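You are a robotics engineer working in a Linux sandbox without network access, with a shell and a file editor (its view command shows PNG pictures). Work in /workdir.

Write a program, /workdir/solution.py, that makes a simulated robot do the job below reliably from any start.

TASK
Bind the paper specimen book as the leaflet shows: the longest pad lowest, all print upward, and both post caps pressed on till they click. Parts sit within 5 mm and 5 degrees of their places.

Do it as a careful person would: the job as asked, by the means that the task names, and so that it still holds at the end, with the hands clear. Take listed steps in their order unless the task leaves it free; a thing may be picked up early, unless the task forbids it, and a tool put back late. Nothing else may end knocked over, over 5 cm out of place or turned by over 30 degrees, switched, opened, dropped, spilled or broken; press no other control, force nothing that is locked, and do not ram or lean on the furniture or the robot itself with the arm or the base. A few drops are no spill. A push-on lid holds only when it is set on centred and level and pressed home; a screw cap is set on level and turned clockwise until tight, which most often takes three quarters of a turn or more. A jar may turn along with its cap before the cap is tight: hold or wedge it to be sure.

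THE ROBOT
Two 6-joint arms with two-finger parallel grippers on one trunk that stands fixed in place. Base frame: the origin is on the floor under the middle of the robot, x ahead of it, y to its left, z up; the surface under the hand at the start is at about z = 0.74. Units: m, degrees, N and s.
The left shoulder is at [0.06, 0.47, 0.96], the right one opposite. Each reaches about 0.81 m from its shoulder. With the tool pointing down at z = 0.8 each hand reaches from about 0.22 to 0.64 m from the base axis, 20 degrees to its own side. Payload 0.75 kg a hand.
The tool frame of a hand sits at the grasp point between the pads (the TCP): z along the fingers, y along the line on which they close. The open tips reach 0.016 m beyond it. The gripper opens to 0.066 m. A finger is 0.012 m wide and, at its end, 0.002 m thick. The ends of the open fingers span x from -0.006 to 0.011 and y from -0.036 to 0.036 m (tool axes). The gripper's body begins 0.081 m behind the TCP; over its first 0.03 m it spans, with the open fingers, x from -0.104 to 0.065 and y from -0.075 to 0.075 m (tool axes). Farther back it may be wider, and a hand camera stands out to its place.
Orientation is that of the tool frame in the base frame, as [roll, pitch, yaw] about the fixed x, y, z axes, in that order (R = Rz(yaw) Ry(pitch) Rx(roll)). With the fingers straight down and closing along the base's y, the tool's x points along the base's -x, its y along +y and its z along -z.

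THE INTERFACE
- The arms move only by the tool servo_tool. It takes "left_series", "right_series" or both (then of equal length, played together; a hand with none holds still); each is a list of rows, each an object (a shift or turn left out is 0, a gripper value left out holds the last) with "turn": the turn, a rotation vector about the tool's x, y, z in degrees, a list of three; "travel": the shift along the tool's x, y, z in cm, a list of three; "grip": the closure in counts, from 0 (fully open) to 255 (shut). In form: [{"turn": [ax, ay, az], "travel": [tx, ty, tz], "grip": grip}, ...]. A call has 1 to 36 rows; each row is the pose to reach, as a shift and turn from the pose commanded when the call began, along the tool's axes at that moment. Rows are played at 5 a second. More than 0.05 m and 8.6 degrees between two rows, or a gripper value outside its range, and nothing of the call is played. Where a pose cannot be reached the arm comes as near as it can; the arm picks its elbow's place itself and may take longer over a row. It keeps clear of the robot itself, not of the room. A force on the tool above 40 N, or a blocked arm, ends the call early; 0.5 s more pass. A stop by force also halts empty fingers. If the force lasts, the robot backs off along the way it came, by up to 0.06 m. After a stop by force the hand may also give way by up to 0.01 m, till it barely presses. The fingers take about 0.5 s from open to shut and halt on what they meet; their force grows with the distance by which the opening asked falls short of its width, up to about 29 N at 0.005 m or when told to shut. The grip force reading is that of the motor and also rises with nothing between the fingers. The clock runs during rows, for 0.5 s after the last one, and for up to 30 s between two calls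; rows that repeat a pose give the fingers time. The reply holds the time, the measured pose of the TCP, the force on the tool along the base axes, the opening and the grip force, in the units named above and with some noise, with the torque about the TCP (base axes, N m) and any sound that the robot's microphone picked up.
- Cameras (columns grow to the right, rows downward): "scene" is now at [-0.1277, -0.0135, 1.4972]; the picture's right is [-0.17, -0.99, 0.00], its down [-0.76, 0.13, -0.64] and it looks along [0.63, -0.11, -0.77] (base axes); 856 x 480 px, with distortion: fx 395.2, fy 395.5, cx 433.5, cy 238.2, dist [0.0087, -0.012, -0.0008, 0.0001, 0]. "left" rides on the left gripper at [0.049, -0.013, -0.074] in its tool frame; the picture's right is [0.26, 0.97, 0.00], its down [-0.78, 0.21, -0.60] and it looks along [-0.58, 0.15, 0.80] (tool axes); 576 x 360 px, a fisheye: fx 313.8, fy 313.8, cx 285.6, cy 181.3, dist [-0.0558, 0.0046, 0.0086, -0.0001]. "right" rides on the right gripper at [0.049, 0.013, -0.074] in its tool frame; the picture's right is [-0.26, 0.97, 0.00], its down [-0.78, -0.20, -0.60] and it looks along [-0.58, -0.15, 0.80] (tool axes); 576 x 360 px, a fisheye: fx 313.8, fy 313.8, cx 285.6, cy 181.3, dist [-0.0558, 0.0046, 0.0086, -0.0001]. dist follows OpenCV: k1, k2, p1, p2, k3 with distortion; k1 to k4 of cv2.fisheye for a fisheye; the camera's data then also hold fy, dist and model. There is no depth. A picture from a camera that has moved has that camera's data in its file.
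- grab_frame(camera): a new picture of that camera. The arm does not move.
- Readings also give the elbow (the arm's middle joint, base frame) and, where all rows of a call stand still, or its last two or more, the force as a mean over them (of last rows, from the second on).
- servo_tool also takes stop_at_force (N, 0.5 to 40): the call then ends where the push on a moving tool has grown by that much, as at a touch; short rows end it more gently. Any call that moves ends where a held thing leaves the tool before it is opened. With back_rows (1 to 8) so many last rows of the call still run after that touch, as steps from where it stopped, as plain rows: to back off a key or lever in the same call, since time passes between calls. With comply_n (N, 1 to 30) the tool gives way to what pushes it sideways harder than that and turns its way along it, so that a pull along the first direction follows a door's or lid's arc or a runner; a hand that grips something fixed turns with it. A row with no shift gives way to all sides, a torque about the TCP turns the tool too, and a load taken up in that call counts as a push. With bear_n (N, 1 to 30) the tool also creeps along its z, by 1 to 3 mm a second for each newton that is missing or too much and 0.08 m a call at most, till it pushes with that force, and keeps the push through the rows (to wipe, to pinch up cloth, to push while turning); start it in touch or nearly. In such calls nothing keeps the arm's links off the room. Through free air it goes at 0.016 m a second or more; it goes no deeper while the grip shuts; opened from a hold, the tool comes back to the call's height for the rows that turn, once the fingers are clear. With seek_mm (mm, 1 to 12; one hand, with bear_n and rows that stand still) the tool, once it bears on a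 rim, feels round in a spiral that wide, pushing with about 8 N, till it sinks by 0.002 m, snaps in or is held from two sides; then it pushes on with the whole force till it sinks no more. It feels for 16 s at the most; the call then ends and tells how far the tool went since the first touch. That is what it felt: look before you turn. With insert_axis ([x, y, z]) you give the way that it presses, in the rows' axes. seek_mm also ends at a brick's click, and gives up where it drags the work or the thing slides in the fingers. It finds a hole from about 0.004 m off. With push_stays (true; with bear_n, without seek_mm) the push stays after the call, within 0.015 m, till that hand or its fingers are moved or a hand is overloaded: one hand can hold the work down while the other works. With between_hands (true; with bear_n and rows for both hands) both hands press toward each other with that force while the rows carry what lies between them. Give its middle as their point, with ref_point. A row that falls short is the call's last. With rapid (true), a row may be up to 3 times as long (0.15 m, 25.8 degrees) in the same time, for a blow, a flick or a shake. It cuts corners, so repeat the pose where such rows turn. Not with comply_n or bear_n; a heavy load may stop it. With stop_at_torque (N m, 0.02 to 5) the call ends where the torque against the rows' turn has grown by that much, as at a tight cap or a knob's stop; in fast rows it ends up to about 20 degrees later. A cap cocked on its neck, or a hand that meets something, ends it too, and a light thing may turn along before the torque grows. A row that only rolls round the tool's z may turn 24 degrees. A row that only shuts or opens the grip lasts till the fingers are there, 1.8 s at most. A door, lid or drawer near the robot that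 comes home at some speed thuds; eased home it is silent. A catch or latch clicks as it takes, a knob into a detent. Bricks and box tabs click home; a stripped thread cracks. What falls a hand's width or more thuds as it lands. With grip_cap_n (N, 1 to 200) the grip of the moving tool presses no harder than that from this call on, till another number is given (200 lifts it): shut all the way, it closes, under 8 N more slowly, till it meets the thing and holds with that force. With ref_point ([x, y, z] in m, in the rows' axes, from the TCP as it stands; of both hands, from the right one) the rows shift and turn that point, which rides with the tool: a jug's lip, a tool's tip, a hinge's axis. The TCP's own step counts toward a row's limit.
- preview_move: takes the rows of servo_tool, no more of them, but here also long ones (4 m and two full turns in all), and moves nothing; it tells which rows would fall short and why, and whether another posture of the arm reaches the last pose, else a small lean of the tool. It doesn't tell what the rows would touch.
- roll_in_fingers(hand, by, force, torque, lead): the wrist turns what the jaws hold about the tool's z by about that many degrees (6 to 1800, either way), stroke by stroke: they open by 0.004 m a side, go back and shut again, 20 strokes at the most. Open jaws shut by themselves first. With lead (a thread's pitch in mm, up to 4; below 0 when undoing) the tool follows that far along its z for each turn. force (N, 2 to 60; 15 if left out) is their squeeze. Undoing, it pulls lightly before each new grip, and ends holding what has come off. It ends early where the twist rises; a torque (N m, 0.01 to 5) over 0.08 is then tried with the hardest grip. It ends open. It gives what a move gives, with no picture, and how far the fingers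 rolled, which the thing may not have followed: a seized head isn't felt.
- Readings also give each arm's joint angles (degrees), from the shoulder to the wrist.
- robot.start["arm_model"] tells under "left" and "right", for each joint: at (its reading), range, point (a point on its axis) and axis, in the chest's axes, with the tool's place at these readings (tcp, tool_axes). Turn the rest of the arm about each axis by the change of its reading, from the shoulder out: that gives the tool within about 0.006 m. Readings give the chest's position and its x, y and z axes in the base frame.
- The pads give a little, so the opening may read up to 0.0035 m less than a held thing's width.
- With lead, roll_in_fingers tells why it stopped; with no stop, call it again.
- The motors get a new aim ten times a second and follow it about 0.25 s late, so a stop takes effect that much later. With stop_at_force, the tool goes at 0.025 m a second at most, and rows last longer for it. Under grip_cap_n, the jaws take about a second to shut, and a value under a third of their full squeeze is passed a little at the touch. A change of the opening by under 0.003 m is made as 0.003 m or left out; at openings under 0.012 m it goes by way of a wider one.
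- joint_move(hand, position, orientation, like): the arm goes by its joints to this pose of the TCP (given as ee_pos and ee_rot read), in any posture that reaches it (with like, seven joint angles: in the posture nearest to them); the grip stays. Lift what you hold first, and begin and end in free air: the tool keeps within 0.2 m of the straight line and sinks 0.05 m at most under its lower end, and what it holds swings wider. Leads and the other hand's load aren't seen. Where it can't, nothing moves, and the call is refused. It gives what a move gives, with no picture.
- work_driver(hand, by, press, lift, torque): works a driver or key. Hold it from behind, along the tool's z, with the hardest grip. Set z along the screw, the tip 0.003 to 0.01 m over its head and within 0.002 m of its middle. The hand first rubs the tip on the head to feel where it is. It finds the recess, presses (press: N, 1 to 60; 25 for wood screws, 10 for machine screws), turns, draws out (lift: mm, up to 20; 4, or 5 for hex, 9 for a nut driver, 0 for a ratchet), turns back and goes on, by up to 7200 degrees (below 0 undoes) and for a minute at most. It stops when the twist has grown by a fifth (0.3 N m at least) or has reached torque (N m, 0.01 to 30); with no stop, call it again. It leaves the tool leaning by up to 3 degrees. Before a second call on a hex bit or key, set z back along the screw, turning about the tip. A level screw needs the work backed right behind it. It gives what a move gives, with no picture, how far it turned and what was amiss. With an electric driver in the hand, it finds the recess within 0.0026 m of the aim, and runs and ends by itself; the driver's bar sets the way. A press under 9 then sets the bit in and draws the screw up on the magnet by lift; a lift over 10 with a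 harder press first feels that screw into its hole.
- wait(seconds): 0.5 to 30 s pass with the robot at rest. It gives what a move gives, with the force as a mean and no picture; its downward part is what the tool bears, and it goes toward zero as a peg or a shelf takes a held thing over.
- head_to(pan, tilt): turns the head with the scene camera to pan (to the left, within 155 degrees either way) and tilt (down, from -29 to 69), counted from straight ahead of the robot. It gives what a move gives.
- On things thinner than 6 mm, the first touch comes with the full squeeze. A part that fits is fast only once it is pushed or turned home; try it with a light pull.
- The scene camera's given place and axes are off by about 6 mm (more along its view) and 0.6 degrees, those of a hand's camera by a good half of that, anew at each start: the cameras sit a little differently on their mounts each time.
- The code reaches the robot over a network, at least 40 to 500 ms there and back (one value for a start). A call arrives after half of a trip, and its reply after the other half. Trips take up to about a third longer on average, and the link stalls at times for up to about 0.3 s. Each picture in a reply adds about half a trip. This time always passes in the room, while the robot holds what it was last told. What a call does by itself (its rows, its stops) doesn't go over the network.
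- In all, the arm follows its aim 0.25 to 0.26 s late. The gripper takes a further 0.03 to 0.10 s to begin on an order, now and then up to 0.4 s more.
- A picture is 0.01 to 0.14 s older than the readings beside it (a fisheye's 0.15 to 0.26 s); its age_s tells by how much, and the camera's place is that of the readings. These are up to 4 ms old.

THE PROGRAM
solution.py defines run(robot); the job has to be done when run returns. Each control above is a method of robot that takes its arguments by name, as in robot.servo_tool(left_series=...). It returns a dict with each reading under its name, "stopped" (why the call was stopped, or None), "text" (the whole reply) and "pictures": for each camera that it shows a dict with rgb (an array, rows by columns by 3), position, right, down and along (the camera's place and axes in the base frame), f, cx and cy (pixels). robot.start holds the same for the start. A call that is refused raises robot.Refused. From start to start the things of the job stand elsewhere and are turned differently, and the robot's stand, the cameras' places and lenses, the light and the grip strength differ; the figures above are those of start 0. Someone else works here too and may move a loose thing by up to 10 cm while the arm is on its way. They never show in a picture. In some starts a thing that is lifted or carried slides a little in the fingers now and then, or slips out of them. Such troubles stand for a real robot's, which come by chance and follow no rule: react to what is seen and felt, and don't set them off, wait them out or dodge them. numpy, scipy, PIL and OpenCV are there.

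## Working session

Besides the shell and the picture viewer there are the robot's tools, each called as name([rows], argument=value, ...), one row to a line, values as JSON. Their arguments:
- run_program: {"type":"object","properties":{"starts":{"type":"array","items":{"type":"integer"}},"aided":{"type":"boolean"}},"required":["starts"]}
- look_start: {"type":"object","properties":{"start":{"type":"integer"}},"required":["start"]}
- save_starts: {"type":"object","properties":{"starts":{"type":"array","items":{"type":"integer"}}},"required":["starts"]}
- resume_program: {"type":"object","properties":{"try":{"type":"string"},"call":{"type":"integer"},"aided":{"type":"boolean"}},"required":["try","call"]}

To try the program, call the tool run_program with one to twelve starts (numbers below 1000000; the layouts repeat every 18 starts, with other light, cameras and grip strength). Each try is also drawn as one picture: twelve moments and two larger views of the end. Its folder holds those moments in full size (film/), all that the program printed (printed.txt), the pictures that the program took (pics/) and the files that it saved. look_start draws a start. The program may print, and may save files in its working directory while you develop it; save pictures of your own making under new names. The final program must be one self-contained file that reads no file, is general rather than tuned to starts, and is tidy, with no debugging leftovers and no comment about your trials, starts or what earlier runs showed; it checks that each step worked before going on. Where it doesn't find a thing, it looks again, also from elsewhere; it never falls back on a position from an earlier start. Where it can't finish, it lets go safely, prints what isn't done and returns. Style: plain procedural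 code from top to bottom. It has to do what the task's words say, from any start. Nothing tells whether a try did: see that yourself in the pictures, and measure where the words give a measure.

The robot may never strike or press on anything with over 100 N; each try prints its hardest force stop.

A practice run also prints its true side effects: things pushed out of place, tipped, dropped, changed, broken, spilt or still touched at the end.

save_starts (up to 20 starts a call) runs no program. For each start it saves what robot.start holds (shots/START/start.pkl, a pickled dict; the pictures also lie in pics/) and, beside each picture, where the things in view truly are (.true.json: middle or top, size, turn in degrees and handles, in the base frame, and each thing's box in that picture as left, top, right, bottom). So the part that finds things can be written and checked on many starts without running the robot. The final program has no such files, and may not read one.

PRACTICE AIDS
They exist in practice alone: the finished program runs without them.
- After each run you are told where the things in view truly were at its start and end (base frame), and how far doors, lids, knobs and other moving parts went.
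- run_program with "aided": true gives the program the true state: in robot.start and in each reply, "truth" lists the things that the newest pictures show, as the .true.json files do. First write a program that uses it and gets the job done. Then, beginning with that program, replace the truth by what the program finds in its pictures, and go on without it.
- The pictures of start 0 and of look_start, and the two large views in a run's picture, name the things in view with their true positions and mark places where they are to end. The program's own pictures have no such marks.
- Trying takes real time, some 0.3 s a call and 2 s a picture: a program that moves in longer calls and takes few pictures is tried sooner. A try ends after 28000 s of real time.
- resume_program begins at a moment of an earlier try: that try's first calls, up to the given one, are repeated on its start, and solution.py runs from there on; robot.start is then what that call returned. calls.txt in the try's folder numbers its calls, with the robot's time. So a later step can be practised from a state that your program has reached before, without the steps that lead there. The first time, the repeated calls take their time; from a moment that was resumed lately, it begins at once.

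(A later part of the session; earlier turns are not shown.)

```bash
cd /workdir && wc -l src/*.py dev/*.py && cat src/p1.py src/p2.py
```

```text
   269 src/p1.py
   313 src/p2.py
   243 src/p3.py
   135 src/p4.py
   236 src/p5.py
   287 src/p6.py
    14 dev/an1.py
    16 dev/an2.py
    35 dev/an3.py
    32 dev/an4.py
    27 dev/an5.py
    23 dev/an6.py
    11 dev/an7.py
    56 dev/an8.py
    33 dev/base.py
    19 dev/cam.py
    23 dev/col.py
    21 dev/dbg.py
     4 dev/e1.py
    15 dev/e2.py
    24 dev/e3.py
    24 dev/e4.py
    25 dev/e5.py
    19 dev/e6.py
    55 dev/exp_common.py
    29 dev/kin.py
    25 dev/lay.py
     6 dev/lib.py
    11 dev/mont.py
    66 dev/mot.py
    17 dev/ov0.py
    13 dev/rp.py
    22 dev/t1.py
    45 dev/t2.py
    13 dev/t3.py
    17 dev/t4.py
    31 dev/t5.py
    19 dev/t6.py
    25 dev/t7.py
     9 dev/t8.py
    41 dev/t9.py
    93 dev/vis.py
  2441 total
"""Bind the paper specimen book.

The head camera finds the parts. The hand cameras match their edges to a model, which also
calibrates the arms. Each part is brought within reach, threaded on the posts and checked;
the caps are pressed on last. Lengths are in metres and angles in radians.
"""
from collections import Counter
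from types import SimpleNamespace

import cv2
import numpy as np
from scipy.linalg import block_diag
from scipy.spatial.transform import Rotation

MM, DEG = 1e-3, np.pi / 180
inv, norm = np.linalg.inv, np.linalg.norm

# A part's frame lies on its underside, midway between the holes; x points to the tail.
TABLE = 0.74
WIDTH, LEAD, HOLE_Y, HOLE_RADIUS = 56 * MM, 12 * MM, 17.25 * MM, 2.8 * MM
POST_TOP, POST_RADIUS = 70 * MM, 2.5 * MM
CAP_RADIUS, CAP_HEIGHT, REST_HEIGHT = 9 * MM, 12 * MM, 12 * MM
# In the leaflet's order: name, kind, length and thickness (mm), and RGB less that of the table.
LAYERS = [
    ("back board", "board", 204, 3, (-33, -17, 18)),
    ("green pad", "pad", 200, 8, (46, 68, 43)),
    ("pink pad", "pad", 181, 8, (98, 59, 75)),
    ("blue pad", "pad", 162, 8, (50, 66, 89)),
    ("yellow pad", "pad", 143, 8, (101, 88, 22)),
    ("orange pad", "pad", 124, 8, (98, 54, 2)),
    ("white pad", "pad", 105, 8, (96, 89, 92)),
    ("front cover", "cover", 86, 3, (-32, -18, 12)),
    ("spine bar", "bar", 24, 8, (67, -28, -31)),
]

UPPER_ARM, FOREARM, HAND = 0.3058, 0.300, 0.200
FULL_OPENING, TIP_Z, TIP_X = 66 * MM, 16 * MM, 5 * MM


class Record(SimpleNamespace):
    __eq__, __ne__, __hash__ = object.__eq__, object.__ne__, object.__hash__


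class Setback(Exception):
    """A step did not work, so that the scene has to be looked at afresh."""


# ---------------------------------------------------------------- geometry

def spin_about(axis, angle):
    """Rotation matrices about a coordinate axis, for one angle or an array of them."""
    i, j = (axis + 1) % 3, (axis + 2) % 3
    R = np.zeros(np.shape(angle) + (3, 3))
    R[..., axis, axis] = 1
    R[..., i, i] = R[..., j, j] = np.cos(angle)
    R[..., j, i] = np.sin(angle)
    R[..., i, j] = -R[..., j, i]
    return R


def pose(position=(0, 0, 0), R=np.eye(3)):
    T = np.eye(4)
    T[:3, :3], T[:3, 3] = R, position
    return T


def flat(x, y, z, yaw=0.0):
    return pose((x, y, z), spin_about(2, yaw))


def pointing_down(yaw, pitch=0.0):
    """Tool axes: the hand camera looks towards yaw, and pitch swings the fingers that way."""
    return spin_about(2, yaw) @ spin_about(1, np.pi - pitch)


def nudge(six):
    return pose(six[:3], cv2.Rodrigues(np.array(six[3:], float))[0])


def as_six(T):
    return np.r_[T[:3, 3], Rotation.from_matrix(T[:3, :3]).as_rotvec()]


def apply(T, points):
    """Move points by a pose, or a list of points by each of an array of poses."""
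    if T.ndim == 2:
        return np.asarray(points) @ T[:3, :3].T + T[:3, 3]
    return points @ np.swapaxes(T[:, :3, :3], 1, 2) + T[:, None, :3, 3]


def raised(T, height):
    return pose((0, 0, height)) @ T


def yaw_of(T):
    return np.arctan2(T[1, 0], T[0, 0])


def tilt_of(T):
    return np.arccos(min(1.0, T[2, 2]))


def lattice(*axes):
    return np.stack(np.meshgrid(*axes, indexing="ij"), -1).reshape(-1, len(axes))


def spread(shift, turn):
    """Standard deviations of a pose, from mm and degrees (one value, or one for each axis)."""
    return np.r_[np.ones(3) * shift * MM, np.ones(3) * turn * DEG]


# ---------------------------------------------------------------- arm kinematics

def forward(arm, q):
    """Tool pose for azimuth, shoulder lean, elbow bend, forearm roll, wrist pitch and spin."""
    upper = spin_about(2, q[0]) @ spin_about(1, q[1])
    fore = upper @ spin_about(1, q[2])
    R = fore @ spin_about(2, q[3]) @ spin_about(1, q[4]) @ spin_about(2, q[5])
    return pose(arm.shoulder + UPPER_ARM * upper[:, 2] + FOREARM * fore[:, 2] + HAND * R[:, 2], R)


def joints_for(arm, T):
    """Joint angles for one tool pose or an array of them; the elbow is straight if too far."""
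    wrist = T[..., :3, 3] - HAND * T[..., :3, 2] - arm.shoulder
    cosine = ((wrist ** 2).sum(-1) - UPPER_ARM ** 2 - FOREARM ** 2) / (2 * UPPER_ARM * FOREARM)
    bend = np.arccos(np.clip(cosine, -1, 1))
    lean = (np.arctan2(norm(wrist[..., :2], axis=-1), wrist[..., 2])
            - np.arctan2(FOREARM * np.sin(bend), UPPER_ARM + FOREARM * np.cos(bend)))
    azimuth = np.arctan2(wrist[..., 1], wrist[..., 0])
    M = spin_about(1, -lean - bend) @ spin_about(2, -azimuth) @ T[..., :3, :3]
    return np.stack([azimuth, lean, bend, np.arctan2(M[..., 1, 2], M[..., 0, 2]),
                     np.arccos(np.clip(M[..., 2, 2], -1, 1)),
                     np.arctan2(M[..., 2, 1], -M[..., 2, 0])], -1)


def wrist_radius(q):
    return UPPER_ARM * np.sin(q[..., 1]) + FOREARM * np.sin(q[..., 1] + q[..., 2])


def joint_errors(q, calibration):
    """How far the joints truly stand from their readings: offsets, and sag under the weight."""
    errors, forearm = np.zeros(q.shape) + calibration[:6], q[..., 1] + q[..., 2]
    errors[..., 1] += calibration[6] * (wrist_radius(q) / 0.5 - 1)
    errors[..., 2] += calibration[7] * (np.sin(forearm) - 0.8)
    errors[..., 4] += calibration[8] * np.sin(forearm + q[..., 4])
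    return errors


# ---------------------------------------------------------------- belief
# One Kalman filter (job.x, job.P) holds the errors of the arms, of their cameras and of the
# parts' poses. A body hangs on a parent: on nothing, on the board or on an arm.

ARM_DRIFT = spread(1.2, 0.3)
LYING = spread([4, 4, 0.2], [0.1, 0.1, 3])


def new_slot(job, sigma):
    job.x = np.r_[job.x, np.zeros(len(sigma))]
    job.P = block_diag(job.P, np.diag(np.square(sigma)))
    return np.arange(len(job.x) - len(sigma), len(job.x))


def new_body(job, kind, sigma, parent=None, anchor=np.eye(4), **more):
    return Record(kind=kind, slot=new_slot(job, sigma), parent=parent, anchor=anchor, **more)


def where(body, x):
    if body is None:
        return np.eye(4)
    own = x[body.slot]
    if body.kind == "arm":
        return forward(body, body.q + joint_errors(body.q, own)) @ nudge(own[9:])
    return where(body.parent, x) @ body.anchor @ nudge(own)


def sensitivity(body, x):
    """How the body shifts and turns about the base origin with each entry of the state."""
    J = np.zeros((6, len(x)))
    back, link = inv(where(body, x)), body
    while link is not None:
        for i in link.slot:
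            moved = x.copy()
            moved[i] += 1e-6
            D = where(body, moved) @ back
            J[:, i] = np.r_[D[:3, 3], D[2, 1], D[0, 2], D[1, 0]] / 1e-6
        link = link.parent
    return J


def assume(job, part, T, sigma, parent=None):
    """Forget what was known of a part and take it to be at T, give or take sigma."""
    part.parent, part.anchor, part.known = parent, inv(where(parent, job.x)) @ T, True
    job.x[part.slot] = job.P[part.slot] = job.P[:, part.slot] = 0
    loosen(job, part, sigma)


def loosen(job, part, sigma, frame=np.eye(4)):
    """Allow that a part has moved by sigma along and about the axes of a frame within it."""
    R = frame[:3, :3]
    motions = np.block([[R, np.cross(frame[:3, 3], R.T).T], [0 * R, R]]) * sigma
    job.P[np.ix_(part.slot, part.slot)] += motions @ motions.T


def note_pose(job, arm, reading):
    """Take in a reading of the tool pose. The arm's local error drifts as it travels."""
    step = as_six(inv(forward(arm, arm.q)) @ reading)
    keep = np.exp(-(norm(step[:3]) + 0.1 * norm(step[3:])) / 0.15)
    local = arm.slot[9:]
    job.x[local] *= keep
    job.P[local] *= keep
    job.P[:, local] *= keep
    job.P[local, local] += (1 - keep ** 2) * ARM_DRIFT ** 2
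    arm.q = joints_for(arm, reading)


def read_pose(reply, side):
    turn = Rotation.from_euler("xyz", reply[side + "_ee_rot"], degrees=True)
    return pose(reply[side + "_ee_pos"], turn.as_matrix())


def picture_pose(picture):
    axes = np.transpose([picture["right"], picture["down"], picture["along"]])
    return pose(picture["position"], Rotation.from_matrix(axes).as_matrix())


def new_arm(job, side):
    sigma = np.r_[np.array([3, 2.5, 2.5, 5, 2.5, 2.5, 0.7, 0.7, 0.5]) * DEG, ARM_DRIFT]
    arm = new_body(job, "arm", sigma, name=side, grip=0, held=None, parked=False,
                   calibrated=False,
                   lag=np.zeros((2, 6)),
                   shoulder=np.array([0.06, 0.47 if side == "left" else -0.47, 0.96]))
    start = job.robot.start
    arm.aim = read_pose(start, side)
    arm.q, arm.way = joints_for(arm, arm.aim), np.zeros(6)
    arm.opening = start[side + "_opening"]
    mount = inv(arm.aim) @ picture_pose(start["pictures"][side])
    arm.camera = new_body(job, "camera", spread([2.5, 2.5, 3.5], 0.35), arm, mount)
    arm.fingers = new_body(job, "fingers", spread(0.2, 0.1), arm, name="fingers",
                           rim=finger_rim())
    return arm


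def new_part(job, name, kind, low, high, shade=None, seat=0.0):
    """A part with its bounds, its colour and the height of its place in the book."""
    return new_body(job, kind, LYING, name=name, low=np.array(low), high=np.array(high),
                    shade=shade, seat=seat, known=False, bound=kind == "board", tries=Counter())


def new_job(robot):
    job = Record(robot=robot, x=np.zeros(0), P=np.zeros((0, 0)), leaflet=None, table=None,
                 parts=[], open_posts=[-HOLE_Y, HOLE_Y], rng=np.random.default_rng(0))
    job.head = new_body(job, "camera", spread(6, 0.6))
    job.arms = [new_arm(job, side) for side in ("left", "right")]
    height = 0.0
    for name, kind, length, thickness, shade in LAYERS:
        high = (length * MM - LEAD, WIDTH / 2, thickness * MM)
        job.parts.append(new_part(job, name, kind, (-LEAD, -WIDTH / 2, 0), high, shade, height))
        height += thickness * MM
    for name in ("first cap", "second cap"):
        job.parts.append(new_part(job, name, "cap", (-CAP_RADIUS, -CAP_RADIUS, 0),
                                  (CAP_RADIUS, CAP_RADIUS, CAP_HEIGHT), seat=height))
    for part in job.parts:
        part.rim = cap_rim() if part.kind == "cap" else layer_rim(part, posts=part.bound)
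    job.board = job.top = job.parts[0]
    job.rest = new_part(job, "cover rest", "rest", (-2 * MM, -18 * MM, -REST_HEIGHT),
                        (66 * MM, 18 * MM, 0))
    return job


# ---------------------------------------------------------------- pictures

def project(picture, points):
    """Pixels of points given in the camera's frame."""
    x, y, z = np.moveaxis(points, -1, 0)
    k = picture["dist"]
    if picture["model"] == "fisheye":
        r = np.hypot(x, y) + 1e-12
        angle = np.arctan2(r, z)
        bent = angle * np.polyval([k[3], k[2], k[1], k[0], 1], np.minimum(angle, 1.5) ** 2)
        u, v = x * bent / r, y * bent / r
    else:
        a, b = x / np.maximum(z, 1e-3), y / np.maximum(z, 1e-3)
        r2 = np.minimum(a * a + b * b, 3)
        scale = np.polyval([k[4], k[1], k[0], 1], r2)
        u = a * scale + 2 * k[2] * a * b + k[3] * (r2 + 2 * a * a)
        v = b * scale + 2 * k[3] * a * b + k[2] * (r2 + 2 * b * b)
    return np.stack([picture["f"] * u + picture["cx"], picture["fy"] * v + picture["cy"]], -1)


def sample(image, pixels):
    """Image values at a list or a table of pixels; zero outside of the image."""
    table = np.clip(pixels, -9, 3000).astype(np.float32).reshape(-1, pixels.shape[-2], 2)
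    values = cv2.remap(image, table[..., 0], table[..., 1], cv2.INTER_LINEAR)
    return values.reshape(pixels.shape[:-1] + image.shape[2:])


def blurred(image, sigma):
    return cv2.GaussianBlur(image, (0, 0), sigma)


def colour_distance(view, colours, shade):
    """How unlike a shade these colours are; brightness and saturation count for little."""
    expected = np.minimum(view.table + np.float32(shade), 255) - view.table
    seen = colours - view.table
    hue, seen_hue = expected - expected.mean(), seen - seen.mean(-1, keepdims=True)
    saturation = np.clip(seen_hue @ hue / (hue @ hue + 1e-6), 0.7, 1.2)
    return np.hypot(norm(seen_hue - saturation[..., None] * hue, axis=-1),
                    0.3 * (seen.mean(-1) - expected.mean()))


def hidden(job, x, eye, points, seen=None, margin=1.5 * MM):
    """Which points lie behind some part other than the one that is seen."""
    covered = np.zeros(len(points), bool)
    for part in job.parts + [job.rest]:
        if part.known and part is not seen:
            back = inv(where(part, x))
            start = apply(back, eye)
            ray = apply(back, points) - start + 1e-12
            grow = np.array([margin, margin, -0.8 * MM])
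            ends = (np.array([part.low - grow, part.high + grow])[:, None] - start) / ray
            enter, leave = ends.min(0).max(1), ends.max(0).min(1)
            covered |= (enter < leave) & (enter < 1) & (leave > 0)
    return covered


def finger_corners(opening, sign, back):
    """Corners of a finger's cross-sections at these distances from its tip (tool frame)."""
    return np.array([(x, sign * (opening / 2 + y), TIP_Z - b) for b in back
                     for x in (-0.5 * MM - 0.17 * b, 10.3 * MM + 0.25 * b)
                     for y in (0, 2 * MM + 0.4 * b)])


def new_view(job, picture, camera):
    """Prepare a picture: where it is clear of the fingers, and the colour of the table in it."""
    rgb = picture["rgb"].astype(np.float32)
    view = Record(picture=picture, camera=camera, clear=np.ones(rgb.shape[:2], np.float32),
                  scaled={step: blurred(rgb, 0.6 if step < 1 else step) for step in SEARCH_STEPS})
    view.rgb = view.scaled[0.5]
    eye, arm = where(camera, job.x), camera.parent
    for sign in (-1, 1) if arm else ():
        corners = finger_corners(arm.opening, sign, np.arange(0, 0.121, 0.01))
        pixels = project(picture, apply(inv(eye) @ where(arm, job.x), corners))
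        outline = cv2.convexHull(pixels.round().astype(np.int32))
        cv2.fillConvexPoly(view.clear, outline, 0)
        cv2.polylines(view.clear, [outline], True, 0, 4)
    spots = lattice(np.arange(0.25, 0.65, 0.01), np.arange(-0.5, 0.5, 0.01), [TABLE])
    spots = spots[on_map(job.table, spots) if job.table is not None else abs(spots[:, 1]) < 0.3]
    pixels = project(picture, apply(inv(eye), spots))
    shown = (sample(view.clear, pixels) > 0.99) & ~hidden(job, job.x, eye[:3, 3], spots)
    colours = sample(view.rgb, pixels)[shown]
    colours = colours[colours.min(1) > 70]
    view.table = np.median(colours if len(colours) > 10 else rgb.reshape(-1, 3), 0)
    return view


# ---------------------------------------------------------------- matching edges

SIDE, END, HOLE, FOOT, POST = range(5)
SEARCH_STEPS = (4, 2, 1, 0.5)
STEPS_ACROSS = np.arange(-24, 25)


def edge(kind, points, along, outward, radius=0.0, slack=0.0):
    """An edge of a model. With a radius it is one flank of a rod; slack is its inaccuracy."""
    count = len(points)
    return dict(point=np.array(points, float), along=np.ones((count, 3)) * along,
                outward=np.ones((count, 3)) * outward, kind=np.full(count, kind),
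                radius=np.full(count, radius), slack=np.full(count, slack))


def ring(kind, centre, radius, count, sense=1, slack=0.0):
    radial = spin_about(2, np.arange(count) * 2 * np.pi / count)[:, :, 0]
    return edge(kind, centre + radius * radial, np.cross((0, 0, 1), radial), sense * radial,
                slack=slack)


def new_rim(edges):
    rim = Record(**{key: np.concatenate([e[key] for e in edges]) for key in edges[0]})
    rim.group = np.repeat(np.arange(len(edges)), [len(e["kind"]) for e in edges])
    return rim


def layer_rim(part, posts):
    """The edges of a layer, and of the posts that stand out of it if it is the book's top.

    On a pad, the printed line stands in for the tail's top edge.
    """
    tail, top = part.high[0], part.high[2]
    across = np.arange(-25, 26, 2.5) * MM
    lengthwise = -LEAD + 2 * MM + (tail + LEAD - 4 * MM) * np.linspace(
        0, 1, 12 if part.kind == "bar" else 44) ** (1 if part.kind == "bar" else 1.6)
    printed = 3.2 * MM if part.kind == "pad" else 0.0
    edges = [edge(END, lattice([-LEAD], across, [top]), (0, 1, 0), (-1, 0, 0)),
             edge(FOOT, lattice([-LEAD], across, [0]), (0, 1, 0), (-1, 0, 0), slack=0.2 * MM),
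             edge(END, lattice([tail - printed], across, [top]), (0, 1, 0), (1, 0, 0),
                  slack=0.3 * printed),
             edge(FOOT, lattice([tail], across, [0]), (0, 1, 0), (1, 0, 0), slack=0.2 * MM)]
    for sign in (-1, 1):
        y = sign * WIDTH / 2
        edges += [edge(SIDE, lattice(lengthwise, [y], [top]), (1, 0, 0), (0, sign, 0)),
                  edge(FOOT, lattice(lengthwise[::2], [y], [0]), (1, 0, 0), (0, sign, 0),
                       slack=0.2 * MM)]
        if posts:
            axis = lattice([0], [sign * HOLE_Y], np.arange(top + 3 * MM, 0.064 - part.seat, 0.002))
            edges += [edge(POST, axis, (0, 0, flank), 0, POST_RADIUS) for flank in (-1, 1)]
        elif not part.bound:
            edges.append(ring(HOLE, np.array([0, sign * HOLE_Y, top]), HOLE_RADIUS, 16, -1))
    return new_rim(edges)


def cap_rim():
    return new_rim([ring(SIDE, np.array([0, 0, CAP_HEIGHT]), CAP_RADIUS, 48, slack=0.2 * MM),
                    ring(FOOT, np.zeros(3), CAP_RADIUS, 48, slack=0.3 * MM)])


def finger_rim():
    """The outline of the open fingertips."""
    edges = []
    for sign in (-1, 1):
        tip = np.array([0, sign * FULL_OPENING / 2, TIP_Z])
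        back = np.arange(1.5, 9)[:, None] * MM
        far, near = np.array([-0.17, 0, -1]), np.array([0.25, sign * 0.27, -1])
        edges += [edge(SIDE, tip + (-0.4 * MM, 0, 0) + back * far, far, (0, -sign, 0)),
                  edge(SIDE, tip + (10.3 * MM, 0, 0) + back * near, near, (1, 0, 0)),
                  edge(SIDE, tip + lattice(np.arange(2, 9) * MM, [0], [0]), (1, 0, 0),
                       (0, -sign, 0))]
    return new_rim(edges)


def predict_edges(view, x, body):
    """Pixels of a body's edge points, the normals there, and the shift along them per motion."""
    eye, T, rim = where(view.camera, x), where(body, x), body.rim
    points, along = apply(T, rim.point), rim.along @ T[:3, :3].T
    flank = np.cross(along, points - eye[:3, 3])
    flank /= norm(flank, axis=1, keepdims=True)
    outward = np.where(rim.radius[:, None] > 0, flank, rim.outward @ T[:3, :3].T)
    points = points + rim.radius[:, None] * outward
    local = apply(inv(eye), points)
    pixels = project(view.picture, local)
    slope = np.stack([project(view.picture, local + 1e-6 * axis) - pixels
                      for axis in eye[:3, :3]], -1) / 1e-6
    tangent = np.einsum("nij,nj->ni", slope, along)
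    normal = tangent[:, ::-1] * [1, -1] / (norm(tangent, axis=1, keepdims=True) + 1e-12)
    normal *= np.sign(np.einsum("ni,nij,nj->n", normal, slope, outward))[:, None]
    pull = np.einsum("ni,nij->nj", normal, slope)
    return Record(points=points, pixels=pixels, normal=normal, gain=(pull * outward).sum(1),
                  wall=-pull @ T[:3, 2] * np.ptp(rim.point[rim.kind != POST, 2]),
                  jacobian=np.hstack([pull, np.cross(points, pull)]))


def visible_edges(job, view, x, body, guess):
    """Which edge points the picture should show."""
    near = guess.pixels[:, None] + np.arange(-3, 4)[:, None] * guess.normal[:, None]
    if body.kind == "fingers":
        return np.ones(len(near), bool)
    kind = body.rim.kind
    return ((sample(view.clear, near) > 0.99).all(1) & (guess.gain * MM > 0.4)
            & ((kind != FOOT) | (guess.wall > 3)) & ((kind != HOLE) | (guess.gain * MM > 1.2))
            & ~hidden(job, x, where(view.camera, x)[:3, 3], guess.points, body))


def rim_colours(job, view, x, part):
    """The colour of a layer's top next to each point of its rim."""
    spots = lattice(np.linspace(part.low[0] + 3 * MM, part.high[0] - 3 * MM, 30),
                    np.linspace(-25 * MM, 25 * MM, 9), [part.high[2]])
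    eye, points = where(view.camera, x), apply(where(part, x), spots)
    pixels = project(view.picture, apply(inv(eye), points))
    colours = sample(view.rgb, pixels)
    own = colour_distance(view, colours, part.shade)
    fits = ((own < 24) & (own < colour_distance(view, colours, (0, 0, 0)))
            & (sample(view.clear, pixels) > 0.99) & ~hidden(job, x, eye[:3, 3], points, part))
    if fits.any():
        fits &= norm(colours - np.median(colours[fits], 0), axis=1) < 60
    weights = (1 + ((part.rim.point[:, None] - spots) ** 2).sum(2) / 0.015 ** 2) ** -3 * fits
    usual = np.minimum(view.table + part.shade, 255)
    return (weights @ colours + 1e-9 * usual) / (weights.sum(1, keepdims=True) + 1e-9)


def edge_evidence(job, view, x, body, guess, step):
    """Across each predicted edge point: how the colour changes, and how like that edge it is."""
    pixels = guess.pixels[:, None] + step * STEPS_ACROSS[:, None] * guess.normal[:, None]
    profile = sample(view.scaled[step], pixels)
    inner, outer = np.roll(profile, 3, 1), np.roll(profile, -3, 1)
    change = norm(np.roll(profile, -1, 1) - np.roll(profile, 1, 1), axis=2)
    if body.kind == "fingers":
        like = np.clip(3 - 4 * inner.max(2) / view.table.max(), 0, 1) * (
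            outer.max(2) > inner.max(2))
    elif body.kind == "cap":
        like = np.ones_like(change)
    else:
        top, kind = rim_colours(job, view, x, body)[:, None], body.rim.kind[:, None]
        unlike = norm(inner - top, axis=2)
        like = np.exp(-(unlike / 28) ** 2) * (norm(outer - top, axis=2) > unlike + 3)
        hues = inner / (inner.mean(2, keepdims=True) + 1) - top / top.mean(2, keepdims=True)
        like = np.where(kind == FOOT, 0.7 * np.exp(-(norm(hues, axis=2) / 0.16) ** 2), like)
        like = np.where(kind == POST, 0.7, like)
    if body.kind != "fingers":
        clear = sample(view.clear, pixels) > 0.99
        like = like * np.roll(clear, 3, 1) * np.roll(clear, -3, 1)
    like[:, np.abs(STEPS_ACROSS) > 20] = 0
    return change, like * change ** 2 / (change ** 2 + 9 ** 2)


def best_motion(rng, jacobian, evidence, doubt, mean):
    """The motion of a body that brings most edge points on to evidence, by guided sampling."""
    evidence = cv2.GaussianBlur(np.float32(evidence), (5, 1), 0.9)
    rows, firmness = np.arange(len(evidence)), inv(doubt)
    scatter = inv(firmness + jacobian.T @ jacobian / len(rows) / 7 ** 2)
    centre = np.zeros(6)
    for _ in range(6):
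        tries = centre + rng.standard_normal((500, 6)) @ np.linalg.cholesky(scatter).T
        tries[0] = centre
        columns = np.clip((tries @ jacobian.T).round(), -24, 24).astype(int) + 24
        surprise = np.einsum("ni,ij,nj->n", tries - mean, firmness, tries - mean)
        best = tries[np.argsort(0.4 * surprise - evidence[rows, columns].sum(1))[:30]]
        centre, scatter = best[0], 0.1 * scatter + np.cov(best.T)
    return centre


def fit_body(job, view, body):
    """Fit the belief to a body's edges, coarse to fine, without changing it yet."""
    x, prior, rim = job.x.copy(), inv(job.P), body.rim
    motion = sensitivity(body, x) - sensitivity(view.camera, x)
    doubt = motion @ job.P @ motion.T + 1e-12 * np.eye(6)
    guess = predict_edges(view, x, body)
    pull = guess.jacobian[visible_edges(job, view, x, body, guess)]
    blur = np.sqrt(np.einsum("ni,ij,nj->n", pull, doubt, pull).mean())
    for step in [s for s in SEARCH_STEPS if s <= 1 or 2.5 * s < blur] + [0.5]:
        asked = visible_edges(job, view, x, body, guess)
        if asked.sum() < 8:
            return None
        change, evidence = edge_evidence(job, view, x, body, guess, step)
        shift = guess.jacobian / step @ best_motion(
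            job.rng, guess.jacobian[asked] / step, evidence[asked], doubt, motion @ (job.x - x))
        score = (evidence * (change >= np.roll(change, 1, 1)) * (change >= np.roll(change, -1, 1))
                 * np.exp(-((STEPS_ACROSS - shift[:, None]) / 3) ** 2))
        best, good = np.clip(score.argmax(1), 2, 46), asked & (score.max(1) > 0.08)
        peak = np.take_along_axis(change, best[:, None] + np.arange(-2, 3), 1)
        peak = np.maximum(peak - 0.5 * peak[:, 2:3], 0) + 1e-9
        offset = step * (STEPS_ACROSS[best] + peak @ np.arange(-2, 3) / peak.sum(1))
        pixels = guess.pixels + offset[:, None] * guess.normal
        merged = (guess.wall > 0) & (guess.wall < 4) & (rim.kind <= END) & (body.kind != "fingers")
        sigma = 0.6 * step + rim.slack * guess.gain + 0.4 * merged + 0.3 * (rim.kind == POST)
        trust = good / (1 + np.bincount(rim.group, good)[rim.group] / 5) / sigma ** 2
        stray = offset - step * shift
        for _ in range(3):
            error = ((pixels - guess.pixels) * guess.normal).sum(1)
            weighted = guess.jacobian.T * trust / (1 + (stray / (3 * sigma)) ** 2) ** 2
            information = prior + motion.T @ (weighted @ guess.jacobian) @ motion
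            x = x + np.linalg.solve(information, prior @ (job.x - x) + motion.T @ weighted @ error)
            guess = predict_edges(view, x, body)
            stray = ((pixels - guess.pixels) * guess.normal).sum(1)
    return Record(body=body, x=x, information=information, asked=asked, pixels=pixels,
                  stray=stray, good=good & (np.abs(stray) < 0.7 + 1.5 * sigma))


def support(fit, *kinds):
    """The share of these edges' points that were found; nan if too few are in view."""
    asked = fit.asked & np.isin(fit.body.rim.kind, kinds)
    return fit.good[asked].mean() if asked.sum() >= 8 else np.nan


def match_body(job, view, body):
    """Update the belief from a body's edges. Returns the fit, or None if they aren't there."""
    if edges_in_view(job, view, body) < 12:
        return None
    fit = fit_body(job, view, body)
    if fit is None or not support(fit, SIDE, END, POST) > 0.5 or support(fit, SIDE) < 0.5:
        return None
    if support(fit, END) < 0.3 and not support(fit, HOLE, POST) > 0.5:
        return None
    if (fit.x - job.x) @ np.linalg.solve(job.P, fit.x - job.x) > 40:
        return None
    job.x, job.P = fit.x, inv(fit.information)
    job.P = (job.P + job.P.T) / 2
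    return fit


def edges_in_view(job, view, body):
    return visible_edges(job, view, job.x, body, predict_edges(view, job.x, body)).sum()
```

```bash
cd /workdir && cat src/p3.py src/p4.py
```

```text
# ---------------------------------------------------------------- surveying the table

CELL, MAP_CORNER, MAP_SHAPE = 2.5 * MM, np.array([0.0, -0.8]), (360, 640)
MAP = MAP_CORNER + CELL * np.moveaxis(np.indices(MAP_SHAPE), 0, -1)
STAND_FRONT, STAND_TOP = 0.175, 0.855
LEAFLET_WIDTH, LEAFLET_HEIGHT, LEAFLET_SLOPE = 0.42, 0.265, 2.0
# The cover may lie on its rest or on the table, and the bar's direction is hard to see.
LOOSER = {"cover": (1.3, 1.3, 30, 5, 5, 1.5), "bar": (1, 1, 1, 1, 1, 2.5)}


def on_map(grid, points):
    cell = np.clip((points[..., :2] - MAP_CORNER) / CELL + 0.5, 0, np.array(MAP_SHAPE) - 1)
    return grid[cell[..., 0].astype(int), cell[..., 1].astype(int)]


def lying(plans, height=TABLE):
    """Poses from an array of (x, y, yaw)."""
    poses = np.zeros(plans.shape[:-1] + (4, 4))
    poses[..., :3, :3] = spin_about(2, plans[..., 2])
    poses[..., :2, 3], poses[..., 2:, 3] = plans[..., :2], (height, 1)
    return poses


def outline(low, high, count=12):
    """Points round a rectangle."""
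    xs, ys = np.linspace(low[0], high[0], count), np.linspace(low[1], high[1], count // 2)
    return np.r_[lattice(xs, [low[1], high[1]], [0]), lattice([low[0], high[0]], ys, [0])]


def footprint(part, margin, counts=(12, 5)):
    return lattice(np.linspace(part.low[0] - margin, part.high[0] + margin, counts[0]),
                   np.linspace(part.low[1] - margin, part.high[1] + margin, counts[1]), [0])


def sort_colours(view):
    """Mark in a view the bare table, what is bright, and each layer's colour."""
    distances = {layer[0]: colour_distance(view, view.rgb, layer[4]) for layer in LAYERS}
    table = colour_distance(view, view.rgb, (0, 0, 0))
    nearest = np.minimum(table, np.min(list(distances.values()), 0))
    view.bare = (table <= nearest) & (table < 14)
    view.marks = {name: (d < np.minimum(table, 26)) & (d < nearest + 6)
                  for name, d in distances.items()}
    lighter = view.rgb - view.table
    view.bright = (lighter.min(2) > 18) & (np.ptp(lighter, axis=2) < 35)


def from_above(job, view, height, *images):
    """Lay these images out on the map, as if all that they show were at this height."""
    eye = where(view.camera, job.x)
    pixels = project(view.picture, apply(inv(eye), np.dstack([MAP, np.full(MAP_SHAPE, height)])))
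    over_stand = eye[0, 3] + (MAP[..., 0] - eye[0, 3]) * (eye[2, 3] - STAND_TOP) / (
        eye[2, 3] - height)
    shown = (MAP[..., 0] > STAND_FRONT) & ((over_stand > STAND_FRONT) | (eye[0, 3] > STAND_FRONT))
    return [sample(image * view.clear, pixels) * shown for image in images]


def best_place(rng, seeds, yaws, *terms):
    """The (x, y, yaw) at which each set of points gathers the most from its map, and that sum."""
    if not len(seeds):
        return None, 0.0
    seeds = rng.permutation(seeds)[:300, :2]
    plans = np.c_[np.repeat(seeds, len(yaws), 0), np.tile(yaws, len(seeds))]
    for scale in (1, 0.6, 0.3, 0.15, 0):
        score = sum(on_map(gain, apply(lying(plans), points)).mean(1) for gain, points in terms)
        leaders = plans[np.argsort(-score)[:8]]
        plans = np.repeat(leaders, 60, 0) + scale * rng.normal(0, (0.008, 0.008, 0.07), (480, 3))
        plans[::60] = leaders
    return leaders[0], score.max()


def leaflet_heights(job, points):
    local = apply(inv(job.leaflet), points)
    rise = np.clip(local[..., 0] * LEAFLET_SLOPE, 0, LEAFLET_HEIGHT)
    return TABLE + rise * (np.abs(local[..., 1]) < LEAFLET_WIDTH / 2 + 0.01)


def locate_leaflet(job, view):
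    """The pose of the middle of the leaflet's foot, with x pointing behind it, or None."""
    bright, bare = from_above(job, view, TABLE, view.bright, view.bare)
    seeds = MAP[(bright > 0.5) & (np.roll(bare, 4, 0) > 0.5) & (MAP[..., 0] > 0.5)]
    across = np.linspace(-0.5, 0.5, 40) * (LEAFLET_WIDTH - 0.01)
    around = np.r_[lattice([-0.003, -0.012], across, [0]),
                   lattice([0.003, 0.006], np.array([-0.52, 0.52]) * LEAFLET_WIDTH, [0])]
    plan, score = best_place(
        job.rng, seeds, np.arange(-30, 31, 3) * DEG, (0.5 * bare - bright, around),
        (np.maximum(bright, 0.6 - bare), lattice([0.003, 0.012, 0.02], across, [0])))
    return lying(plan) if score > 0.9 else None


def end_likeness(view, eye, part, T):
    """How much the picture looks as if the part's holes, or its posts, were where T puts them."""
    grey = view.rgb.mean(2)
    size = 2 * int(8 * MM * view.picture["f"] / norm(eye[:3, 3] - T[:3, 3])) + 3
    detail = np.abs(grey - cv2.medianBlur(np.uint8(grey), size))

    def seen(*axes):
        return sample(detail, project(view.picture, apply(inv(eye) @ T, lattice(*axes))))

    near = np.arange(-3, 3.1, 1.5) * MM
    if part.kind == "board":
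        return max(seen([dx], [dy - HOLE_Y, dy + HOLE_Y], np.arange(10, 66, 4) * MM).mean()
                   for dx in 2 * near for dy in 2 * near)
    holes = sum(seen(near, near + sign * HOLE_Y, [part.high[2]]).max() for sign in (-1, 1))
    return holes / 2 - 2 * seen(2 * near, 2 * near, [part.high[2]]).mean()


def end_for_end(part):
    return flat(part.low[0] + part.high[0], 0, 0, np.pi)


def locate(job, view, part, level):
    """The pose of a part that lies at this level, from its colour and shape, or None."""
    own, bare, shown = from_above(job, view, level + part.high[2], view.marks.get(
        part.name, view.bright), view.bare & ~view.bright, True)
    eye, half = where(view.camera, job.x), (part.high - part.low) / 2
    seeds = np.c_[MAP[own > 0.5], np.full((own > 0.5).sum(), TABLE)]
    seeds = seeds[leaflet_heights(job, seeds + (0.01, 0, 0)) <= TABLE]
    if not part.bound:
        seeds = seeds[~hidden(job, job.x, eye[:3, 3], seeds, part, 5 * MM)]
    if part.kind == "cap":
        plan, score = best_place(job.rng, seeds, [0], (own, ring(SIDE, 0, 2.5 * MM, 8)["point"]),
                                 (1.5 * bare - 1, ring(SIDE, 0, 18 * MM, 24)["point"]))
    else:
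        inside = np.concatenate([outline(-half - d * MM, half + d * MM) for d in (0, -8)])
        outside = np.concatenate([outline(-half - d * MM, half + d * MM) for d in (4, 9)])
        plan, score = best_place(job.rng, seeds, np.arange(0, 180, 10) * DEG,
                                 (own - bare + 0.5 * (1 - shown), inside),
                                 (0.5 * bare - own + 0.3 * (1 - shown), outside))
    part.score = score
    if score < 0.82:
        return None
    T = lying(plan, level) @ pose((-(part.low[0] + part.high[0]) / 2, 0, 0))
    return max(T, T @ end_for_end(part), key=lambda way: end_likeness(view, eye, part, way))


def seen_at(job, view, part, T):
    """Take a part to lie where a view shows it, so that it shares the error of that camera."""
    assume(job, part, T, LYING * LOOSER.get(part.kind, 1))
    ray = T[:3, 3] - where(view.camera, job.x)[:3, 3]
    motion = sensitivity(view.camera, job.x)
    shift = motion[:3] + np.cross(motion[3:].T, T[:3, 3]).T
    link = np.eye(len(job.x))
    link[part.slot[:3]] += T[:3, :3].T @ (shift - np.outer(ray, shift[2]) / ray[2])
    job.P = link @ job.P @ link.T


def bare_table(job, view):
    """The map of the largest even stretch of the table's colour."""
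    change = cv2.morphologyEx(view.scaled[1], cv2.MORPH_GRADIENT, np.ones((3, 3))).max(2)
    bare = from_above(job, view, TABLE, view.bare & (change < 12))[0] > 0.9
    _, labels, sizes, _ = cv2.connectedComponentsWithStats(np.uint8(bare), connectivity=4)
    return labels == 1 + sizes[1:, cv2.CC_STAT_AREA].argmax()


def take_picture(job, camera):
    arm = camera.parent
    name = arm.name if arm else "scene"
    picture = job.robot.grab_frame(camera=name)["pictures"][name]
    if arm:
        note_pose(job, arm, picture_pose(picture) @ inv(camera.anchor))
    else:
        camera.anchor = picture_pose(picture)
    return new_view(job, picture, camera)


def agrees(part, found, believed):
    """The found pose, turned end for end if that is nearer, and whether it is as believed."""
    if part.kind == "cap":
        return found, norm((found - believed)[:2, 3]) < 10 * MM
    if (inv(believed) @ found)[0, 0] < 0:
        found = found @ end_for_end(part)
    middle = (part.low + part.high) / 2
    turn = abs(yaw_of(inv(believed) @ found)) * part.high[0]
    return found, max(norm((apply(found, middle) - apply(believed, middle))[:2]), turn) < 10 * MM


def find_book(job, view):
    """Find the board, or what is bound so far by its topmost long layer."""
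    layer = [part for part in job.parts if part.bound and part.kind not in ("bar", "cap")][-1]
    found, believed = locate(job, view, layer, TABLE + layer.seat), where(layer, job.x)
    if found is None:
        return
    aligned, same = agrees(layer, found, believed)
    if not (same and job.board.known):
        found = found if layer is job.board else aligned
        seen_at(job, view, job.board, raised(found, -layer.seat))
        job.board.tries.clear()


def find_parts(job, view, parts):
    """Find these loose parts. One that doesn't show is still taken to be where it was."""
    eye = where(view.camera, job.x)[:3, 3]
    earlier = {part: where(part, job.x) for part in parts if part.known}
    for part in parts:
        part.known = False
    for part, T in earlier.items():
        if hidden(job, job.x, eye, apply(raised(T, part.high[2]), footprint(part, 0))).mean() > 0.3:
            part.known = True
    for part in [part for part in parts if not part.known]:
        found = locate(job, view, part, TABLE + (part.kind == "cover") * REST_HEIGHT / 2)
        if found is not None:
            if part in earlier and agrees(part, found, earlier[part])[1]:
                found = earlier[part]
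            else:
                part.tries.clear()
            seen_at(job, view, part, found)
    for part in earlier:
        part.known = True


def survey(job):
    """Look over the table with the head camera."""
    view = take_picture(job, job.head)
    sort_colours(view)
    leaflet = locate_leaflet(job, view)
    job.leaflet, job.table = job.leaflet if leaflet is None else leaflet, bare_table(job, view)
    if job.leaflet is None:
        raise Setback("the leaflet is not to be seen")
    find_book(job, view)
    find_parts(job, view, [part for part in job.parts if not part.bound])


def look(job, arm, *wanted):
    """Match what a hand's camera shows. Raises if a wanted part is not where it was."""
    view = take_picture(job, arm.camera)
    if arm.grip == 0:
        match_body(job, view, arm.fingers)
    others = {part: edges_in_view(job, view, part) for part in job.parts
              if part.known and part not in wanted and part.kind != "cap"}
    others = [part for part in sorted(others, key=others.get, reverse=True) if others[part] > 40]
    fits = {part: match_body(job, view, part) for part in list(wanted) + others[:4]}
    for part in wanted:
        if fits[part] is None:
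            if part.bound:
                loosen(job, job.board, spread([5, 5, 0], [0, 0, 4]))
            else:
                loosen(job, part, spread(4, 5))
            fits[part] = match_body(job, view, part)
        if fits[part] is None:
            raise Setback(f"the {part.name} is not where it was")
    return {part: fit for part, fit in fits.items() if fit}


# ---------------------------------------------------------------- moving the arms

JOINT_LOW = np.array([-170, -60, 14, -170, 5, -173]) * DEG
JOINT_HIGH = np.array([170, 80.5, 160, 170, 124, 173]) * DEG
FINGERTIPS = np.array([TIP_X, 0, TIP_Z])


def readings_for(job, arm, T):
    """The joint readings at which the tool truly is at T, or at each of an array of poses."""
    own = job.x[arm.slot]
    q = joints_for(arm, T @ inv(nudge(own[9:])))
    return q - joint_errors(q, own)


def leeway(q):
    """Degrees that the joints keep from their limits; the shoulder's count double."""
    return (np.minimum(q - JOINT_LOW, JOINT_HIGH - q) * (1, 2, 1, 1, 1, 1)).min(-1) / DEG


def joint_aims(arm, q, way):
    """The aims that overcome weight and friction, for joints that go this way or stay (0)."""
    radius = wrist_radius(q)
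    weight = np.array([0, -2.91 * radius, -0.32, 0, 0, 0])
    friction = np.array([0.17, 0.3 + 1.85 * radius, 0.44, 0.1, 0.2, 0.3])
    return q + (weight + way * friction) * DEG + (arm.lag * [1 - way, 1 + way]).sum(0) / 2


def take_reply(job, arm, reply):
    note_pose(job, arm, read_pose(reply, arm.name))
    arm.opening, arm.reply, arm.parked = reply[arm.name + "_opening"], reply, False


def send(job, arm, aims, **options):
    """Play these aims as rows, split up to keep within the limits on rows and calls."""
    poses, last = [], arm.aim
    for aim in aims:
        step = as_six(inv(last) @ aim)
        count = int(max(norm(step[:3]) / 0.045, norm(step[3:]) / (8 * DEG))) + 1
        poses += [last @ nudge(step * (k + 1) / count) for k in range(count)]
        last = aim
    while poses:
        rows = []
        for aim in poses[:36]:
            step = as_six(inv(arm.aim) @ aim)
            if norm(step[3:]) > 150 * DEG:
                break
            rows.append({"travel": (100 * step[:3]).tolist(), "turn": (step[3:] / DEG).tolist(),
                         "grip": arm.grip})
        take_reply(job, arm, job.robot.servo_tool(**{arm.name + "_series": rows}, **options))
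        arm.aim, poses = poses[len(rows) - 1], poses[len(rows):]
        if arm.reply["stopped"] or "bear_n" in options:
            arm.aim = forward(arm, arm.q)
        if arm.reply["stopped"]:
            raise Setback(f"the {arm.name} arm was stopped: {arm.reply['stopped']}")


def reset_aim(job, arm):
    """Make sure of the aim from which the rows count, by a move in the joints."""
    angles = Rotation.from_matrix(arm.aim[:3, :3]).as_euler("xyz", degrees=True)
    take_reply(job, arm, job.robot.joint_move(
        hand=arm.name, position=arm.aim[:3, 3].tolist(), orientation=angles.tolist()))


def line(arm, start, end, step):
    """Poses along a straight line, turning the way that the wrist's range allows."""
    first, last = joints_for(arm, start), joints_for(arm, end)
    turn = np.abs(last - first)[3:].max() + abs(last[0] - first[0])
    count = int(max(norm(end[:3, 3] - start[:3, 3]) / step, turn / (10 * DEG))) + 1
    return [pose(start[:3, 3] + share * (end[:3, 3] - start[:3, 3]),
                 forward(arm, first + share * (last - first))[:3, :3])
            for share in np.arange(1, count + 1) / count]


def follow(job, arm, readings):
    """Lead the joints through these readings and come to rest at the last."""
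    if leeway(readings[-1]) < -2:
        raise Setback(f"the {arm.name} arm does not reach that far")
    aims, reached = [], arm.q
    for q in readings:
        turns = np.abs(q - reached) > np.array([0.15, 0.15, 0.15, 0.3, 0.2, 0.5]) * DEG
        arm.way = np.where(turns, np.sign(q - reached), arm.way)
        reached = np.where(turns, q, reached)
        aims.append(forward(arm, joint_aims(arm, q, arm.way)))
    send(job, arm, aims + aims[-1:] * 2)


def move(job, arm, T, step=0.015):
    follow(job, arm, readings_for(job, arm, np.array(line(arm, where(arm, job.x), T, step))))


def come_down(job, arm, T):
    """Come down to T from just above, each joint turning steadily one way, and learn its lag."""
    end, top = readings_for(job, arm, T), readings_for(job, arm, raised(T, 5 * MM))
    top -= np.where([0, 1, 1, 0, 1, 0], np.sign(end - top), 1) * DEG
    follow(job, arm, [top, top] + list(np.linspace(top, end, 9)))
    arm.lag += 0.5 * np.clip(end - arm.q, -0.6 * DEG, 0.6 * DEG) * [arm.way < 0, arm.way > 0]


def inch(job, arm, turn, extra=0.0):
    """Turn some joints a little, while friction holds the others."""
    q, arm.way = arm.q, np.zeros(6)
    still, going = joint_aims(arm, q, arm.way), joint_aims(arm, q + turn, np.sign(turn)) + extra
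    aims = [still + share * (going - still) for share in (0.5, 0.7, 0.85, 1, 1)]
    send(job, arm, [forward(arm, aim) for aim in aims + [joint_aims(arm, q + turn, arm.way)]])


def land(job, arm, T, spot, within, beyond=0.0):
    """From just above, bring a spot of the tool to where it is at T, and on beyond that.

    Azimuth and elbow correct the place, and the shoulder alone makes the last of the way.
    """
    gap, extra = 4 * MM, np.zeros((2, 6))
    for attempt in range(9):
        q, now = arm.q, apply(where(arm, job.x), spot)
        J = np.array([apply(forward(arm, q + 1e-6 * axis) - forward(arm, q), spot) / 1e-6
                      for axis in np.eye(6)[:3]]).T
        turn = np.r_[np.linalg.solve(J, apply(T, spot) - now), 0, 0, 0]
        sideways = np.abs(turn[:3]) * norm(J - np.outer(J[:, 1], J[2] / J[2, 1]), axis=0)
        drop = -turn[1] * J[2, 1]
        if (norm(sideways) < within and drop > 0) or attempt == 8:
            break
        turn[:3] *= sideways > 0.6 * within
        turn[1] = (gap - drop) / J[2, 1] * (not gap / 2 < drop < 2 * gap)
        ways = np.array([turn < 0, turn > 0])
        inch(job, arm, turn, (extra * ways).sum(0) - 0.05 * DEG * np.sign(turn))
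        extra += 0.7 * ways * (q + turn - arm.q)
    drop = now[2] - apply(T, spot)[2] + beyond
    inch(job, arm, np.eye(6)[1] * drop / -J[2, 1])


def set_opening(job, arm, opening):
    arm.grip = int(round(255 * (1 - opening / FULL_OPENING)))
    send(job, arm, [arm.aim] * 5)
```

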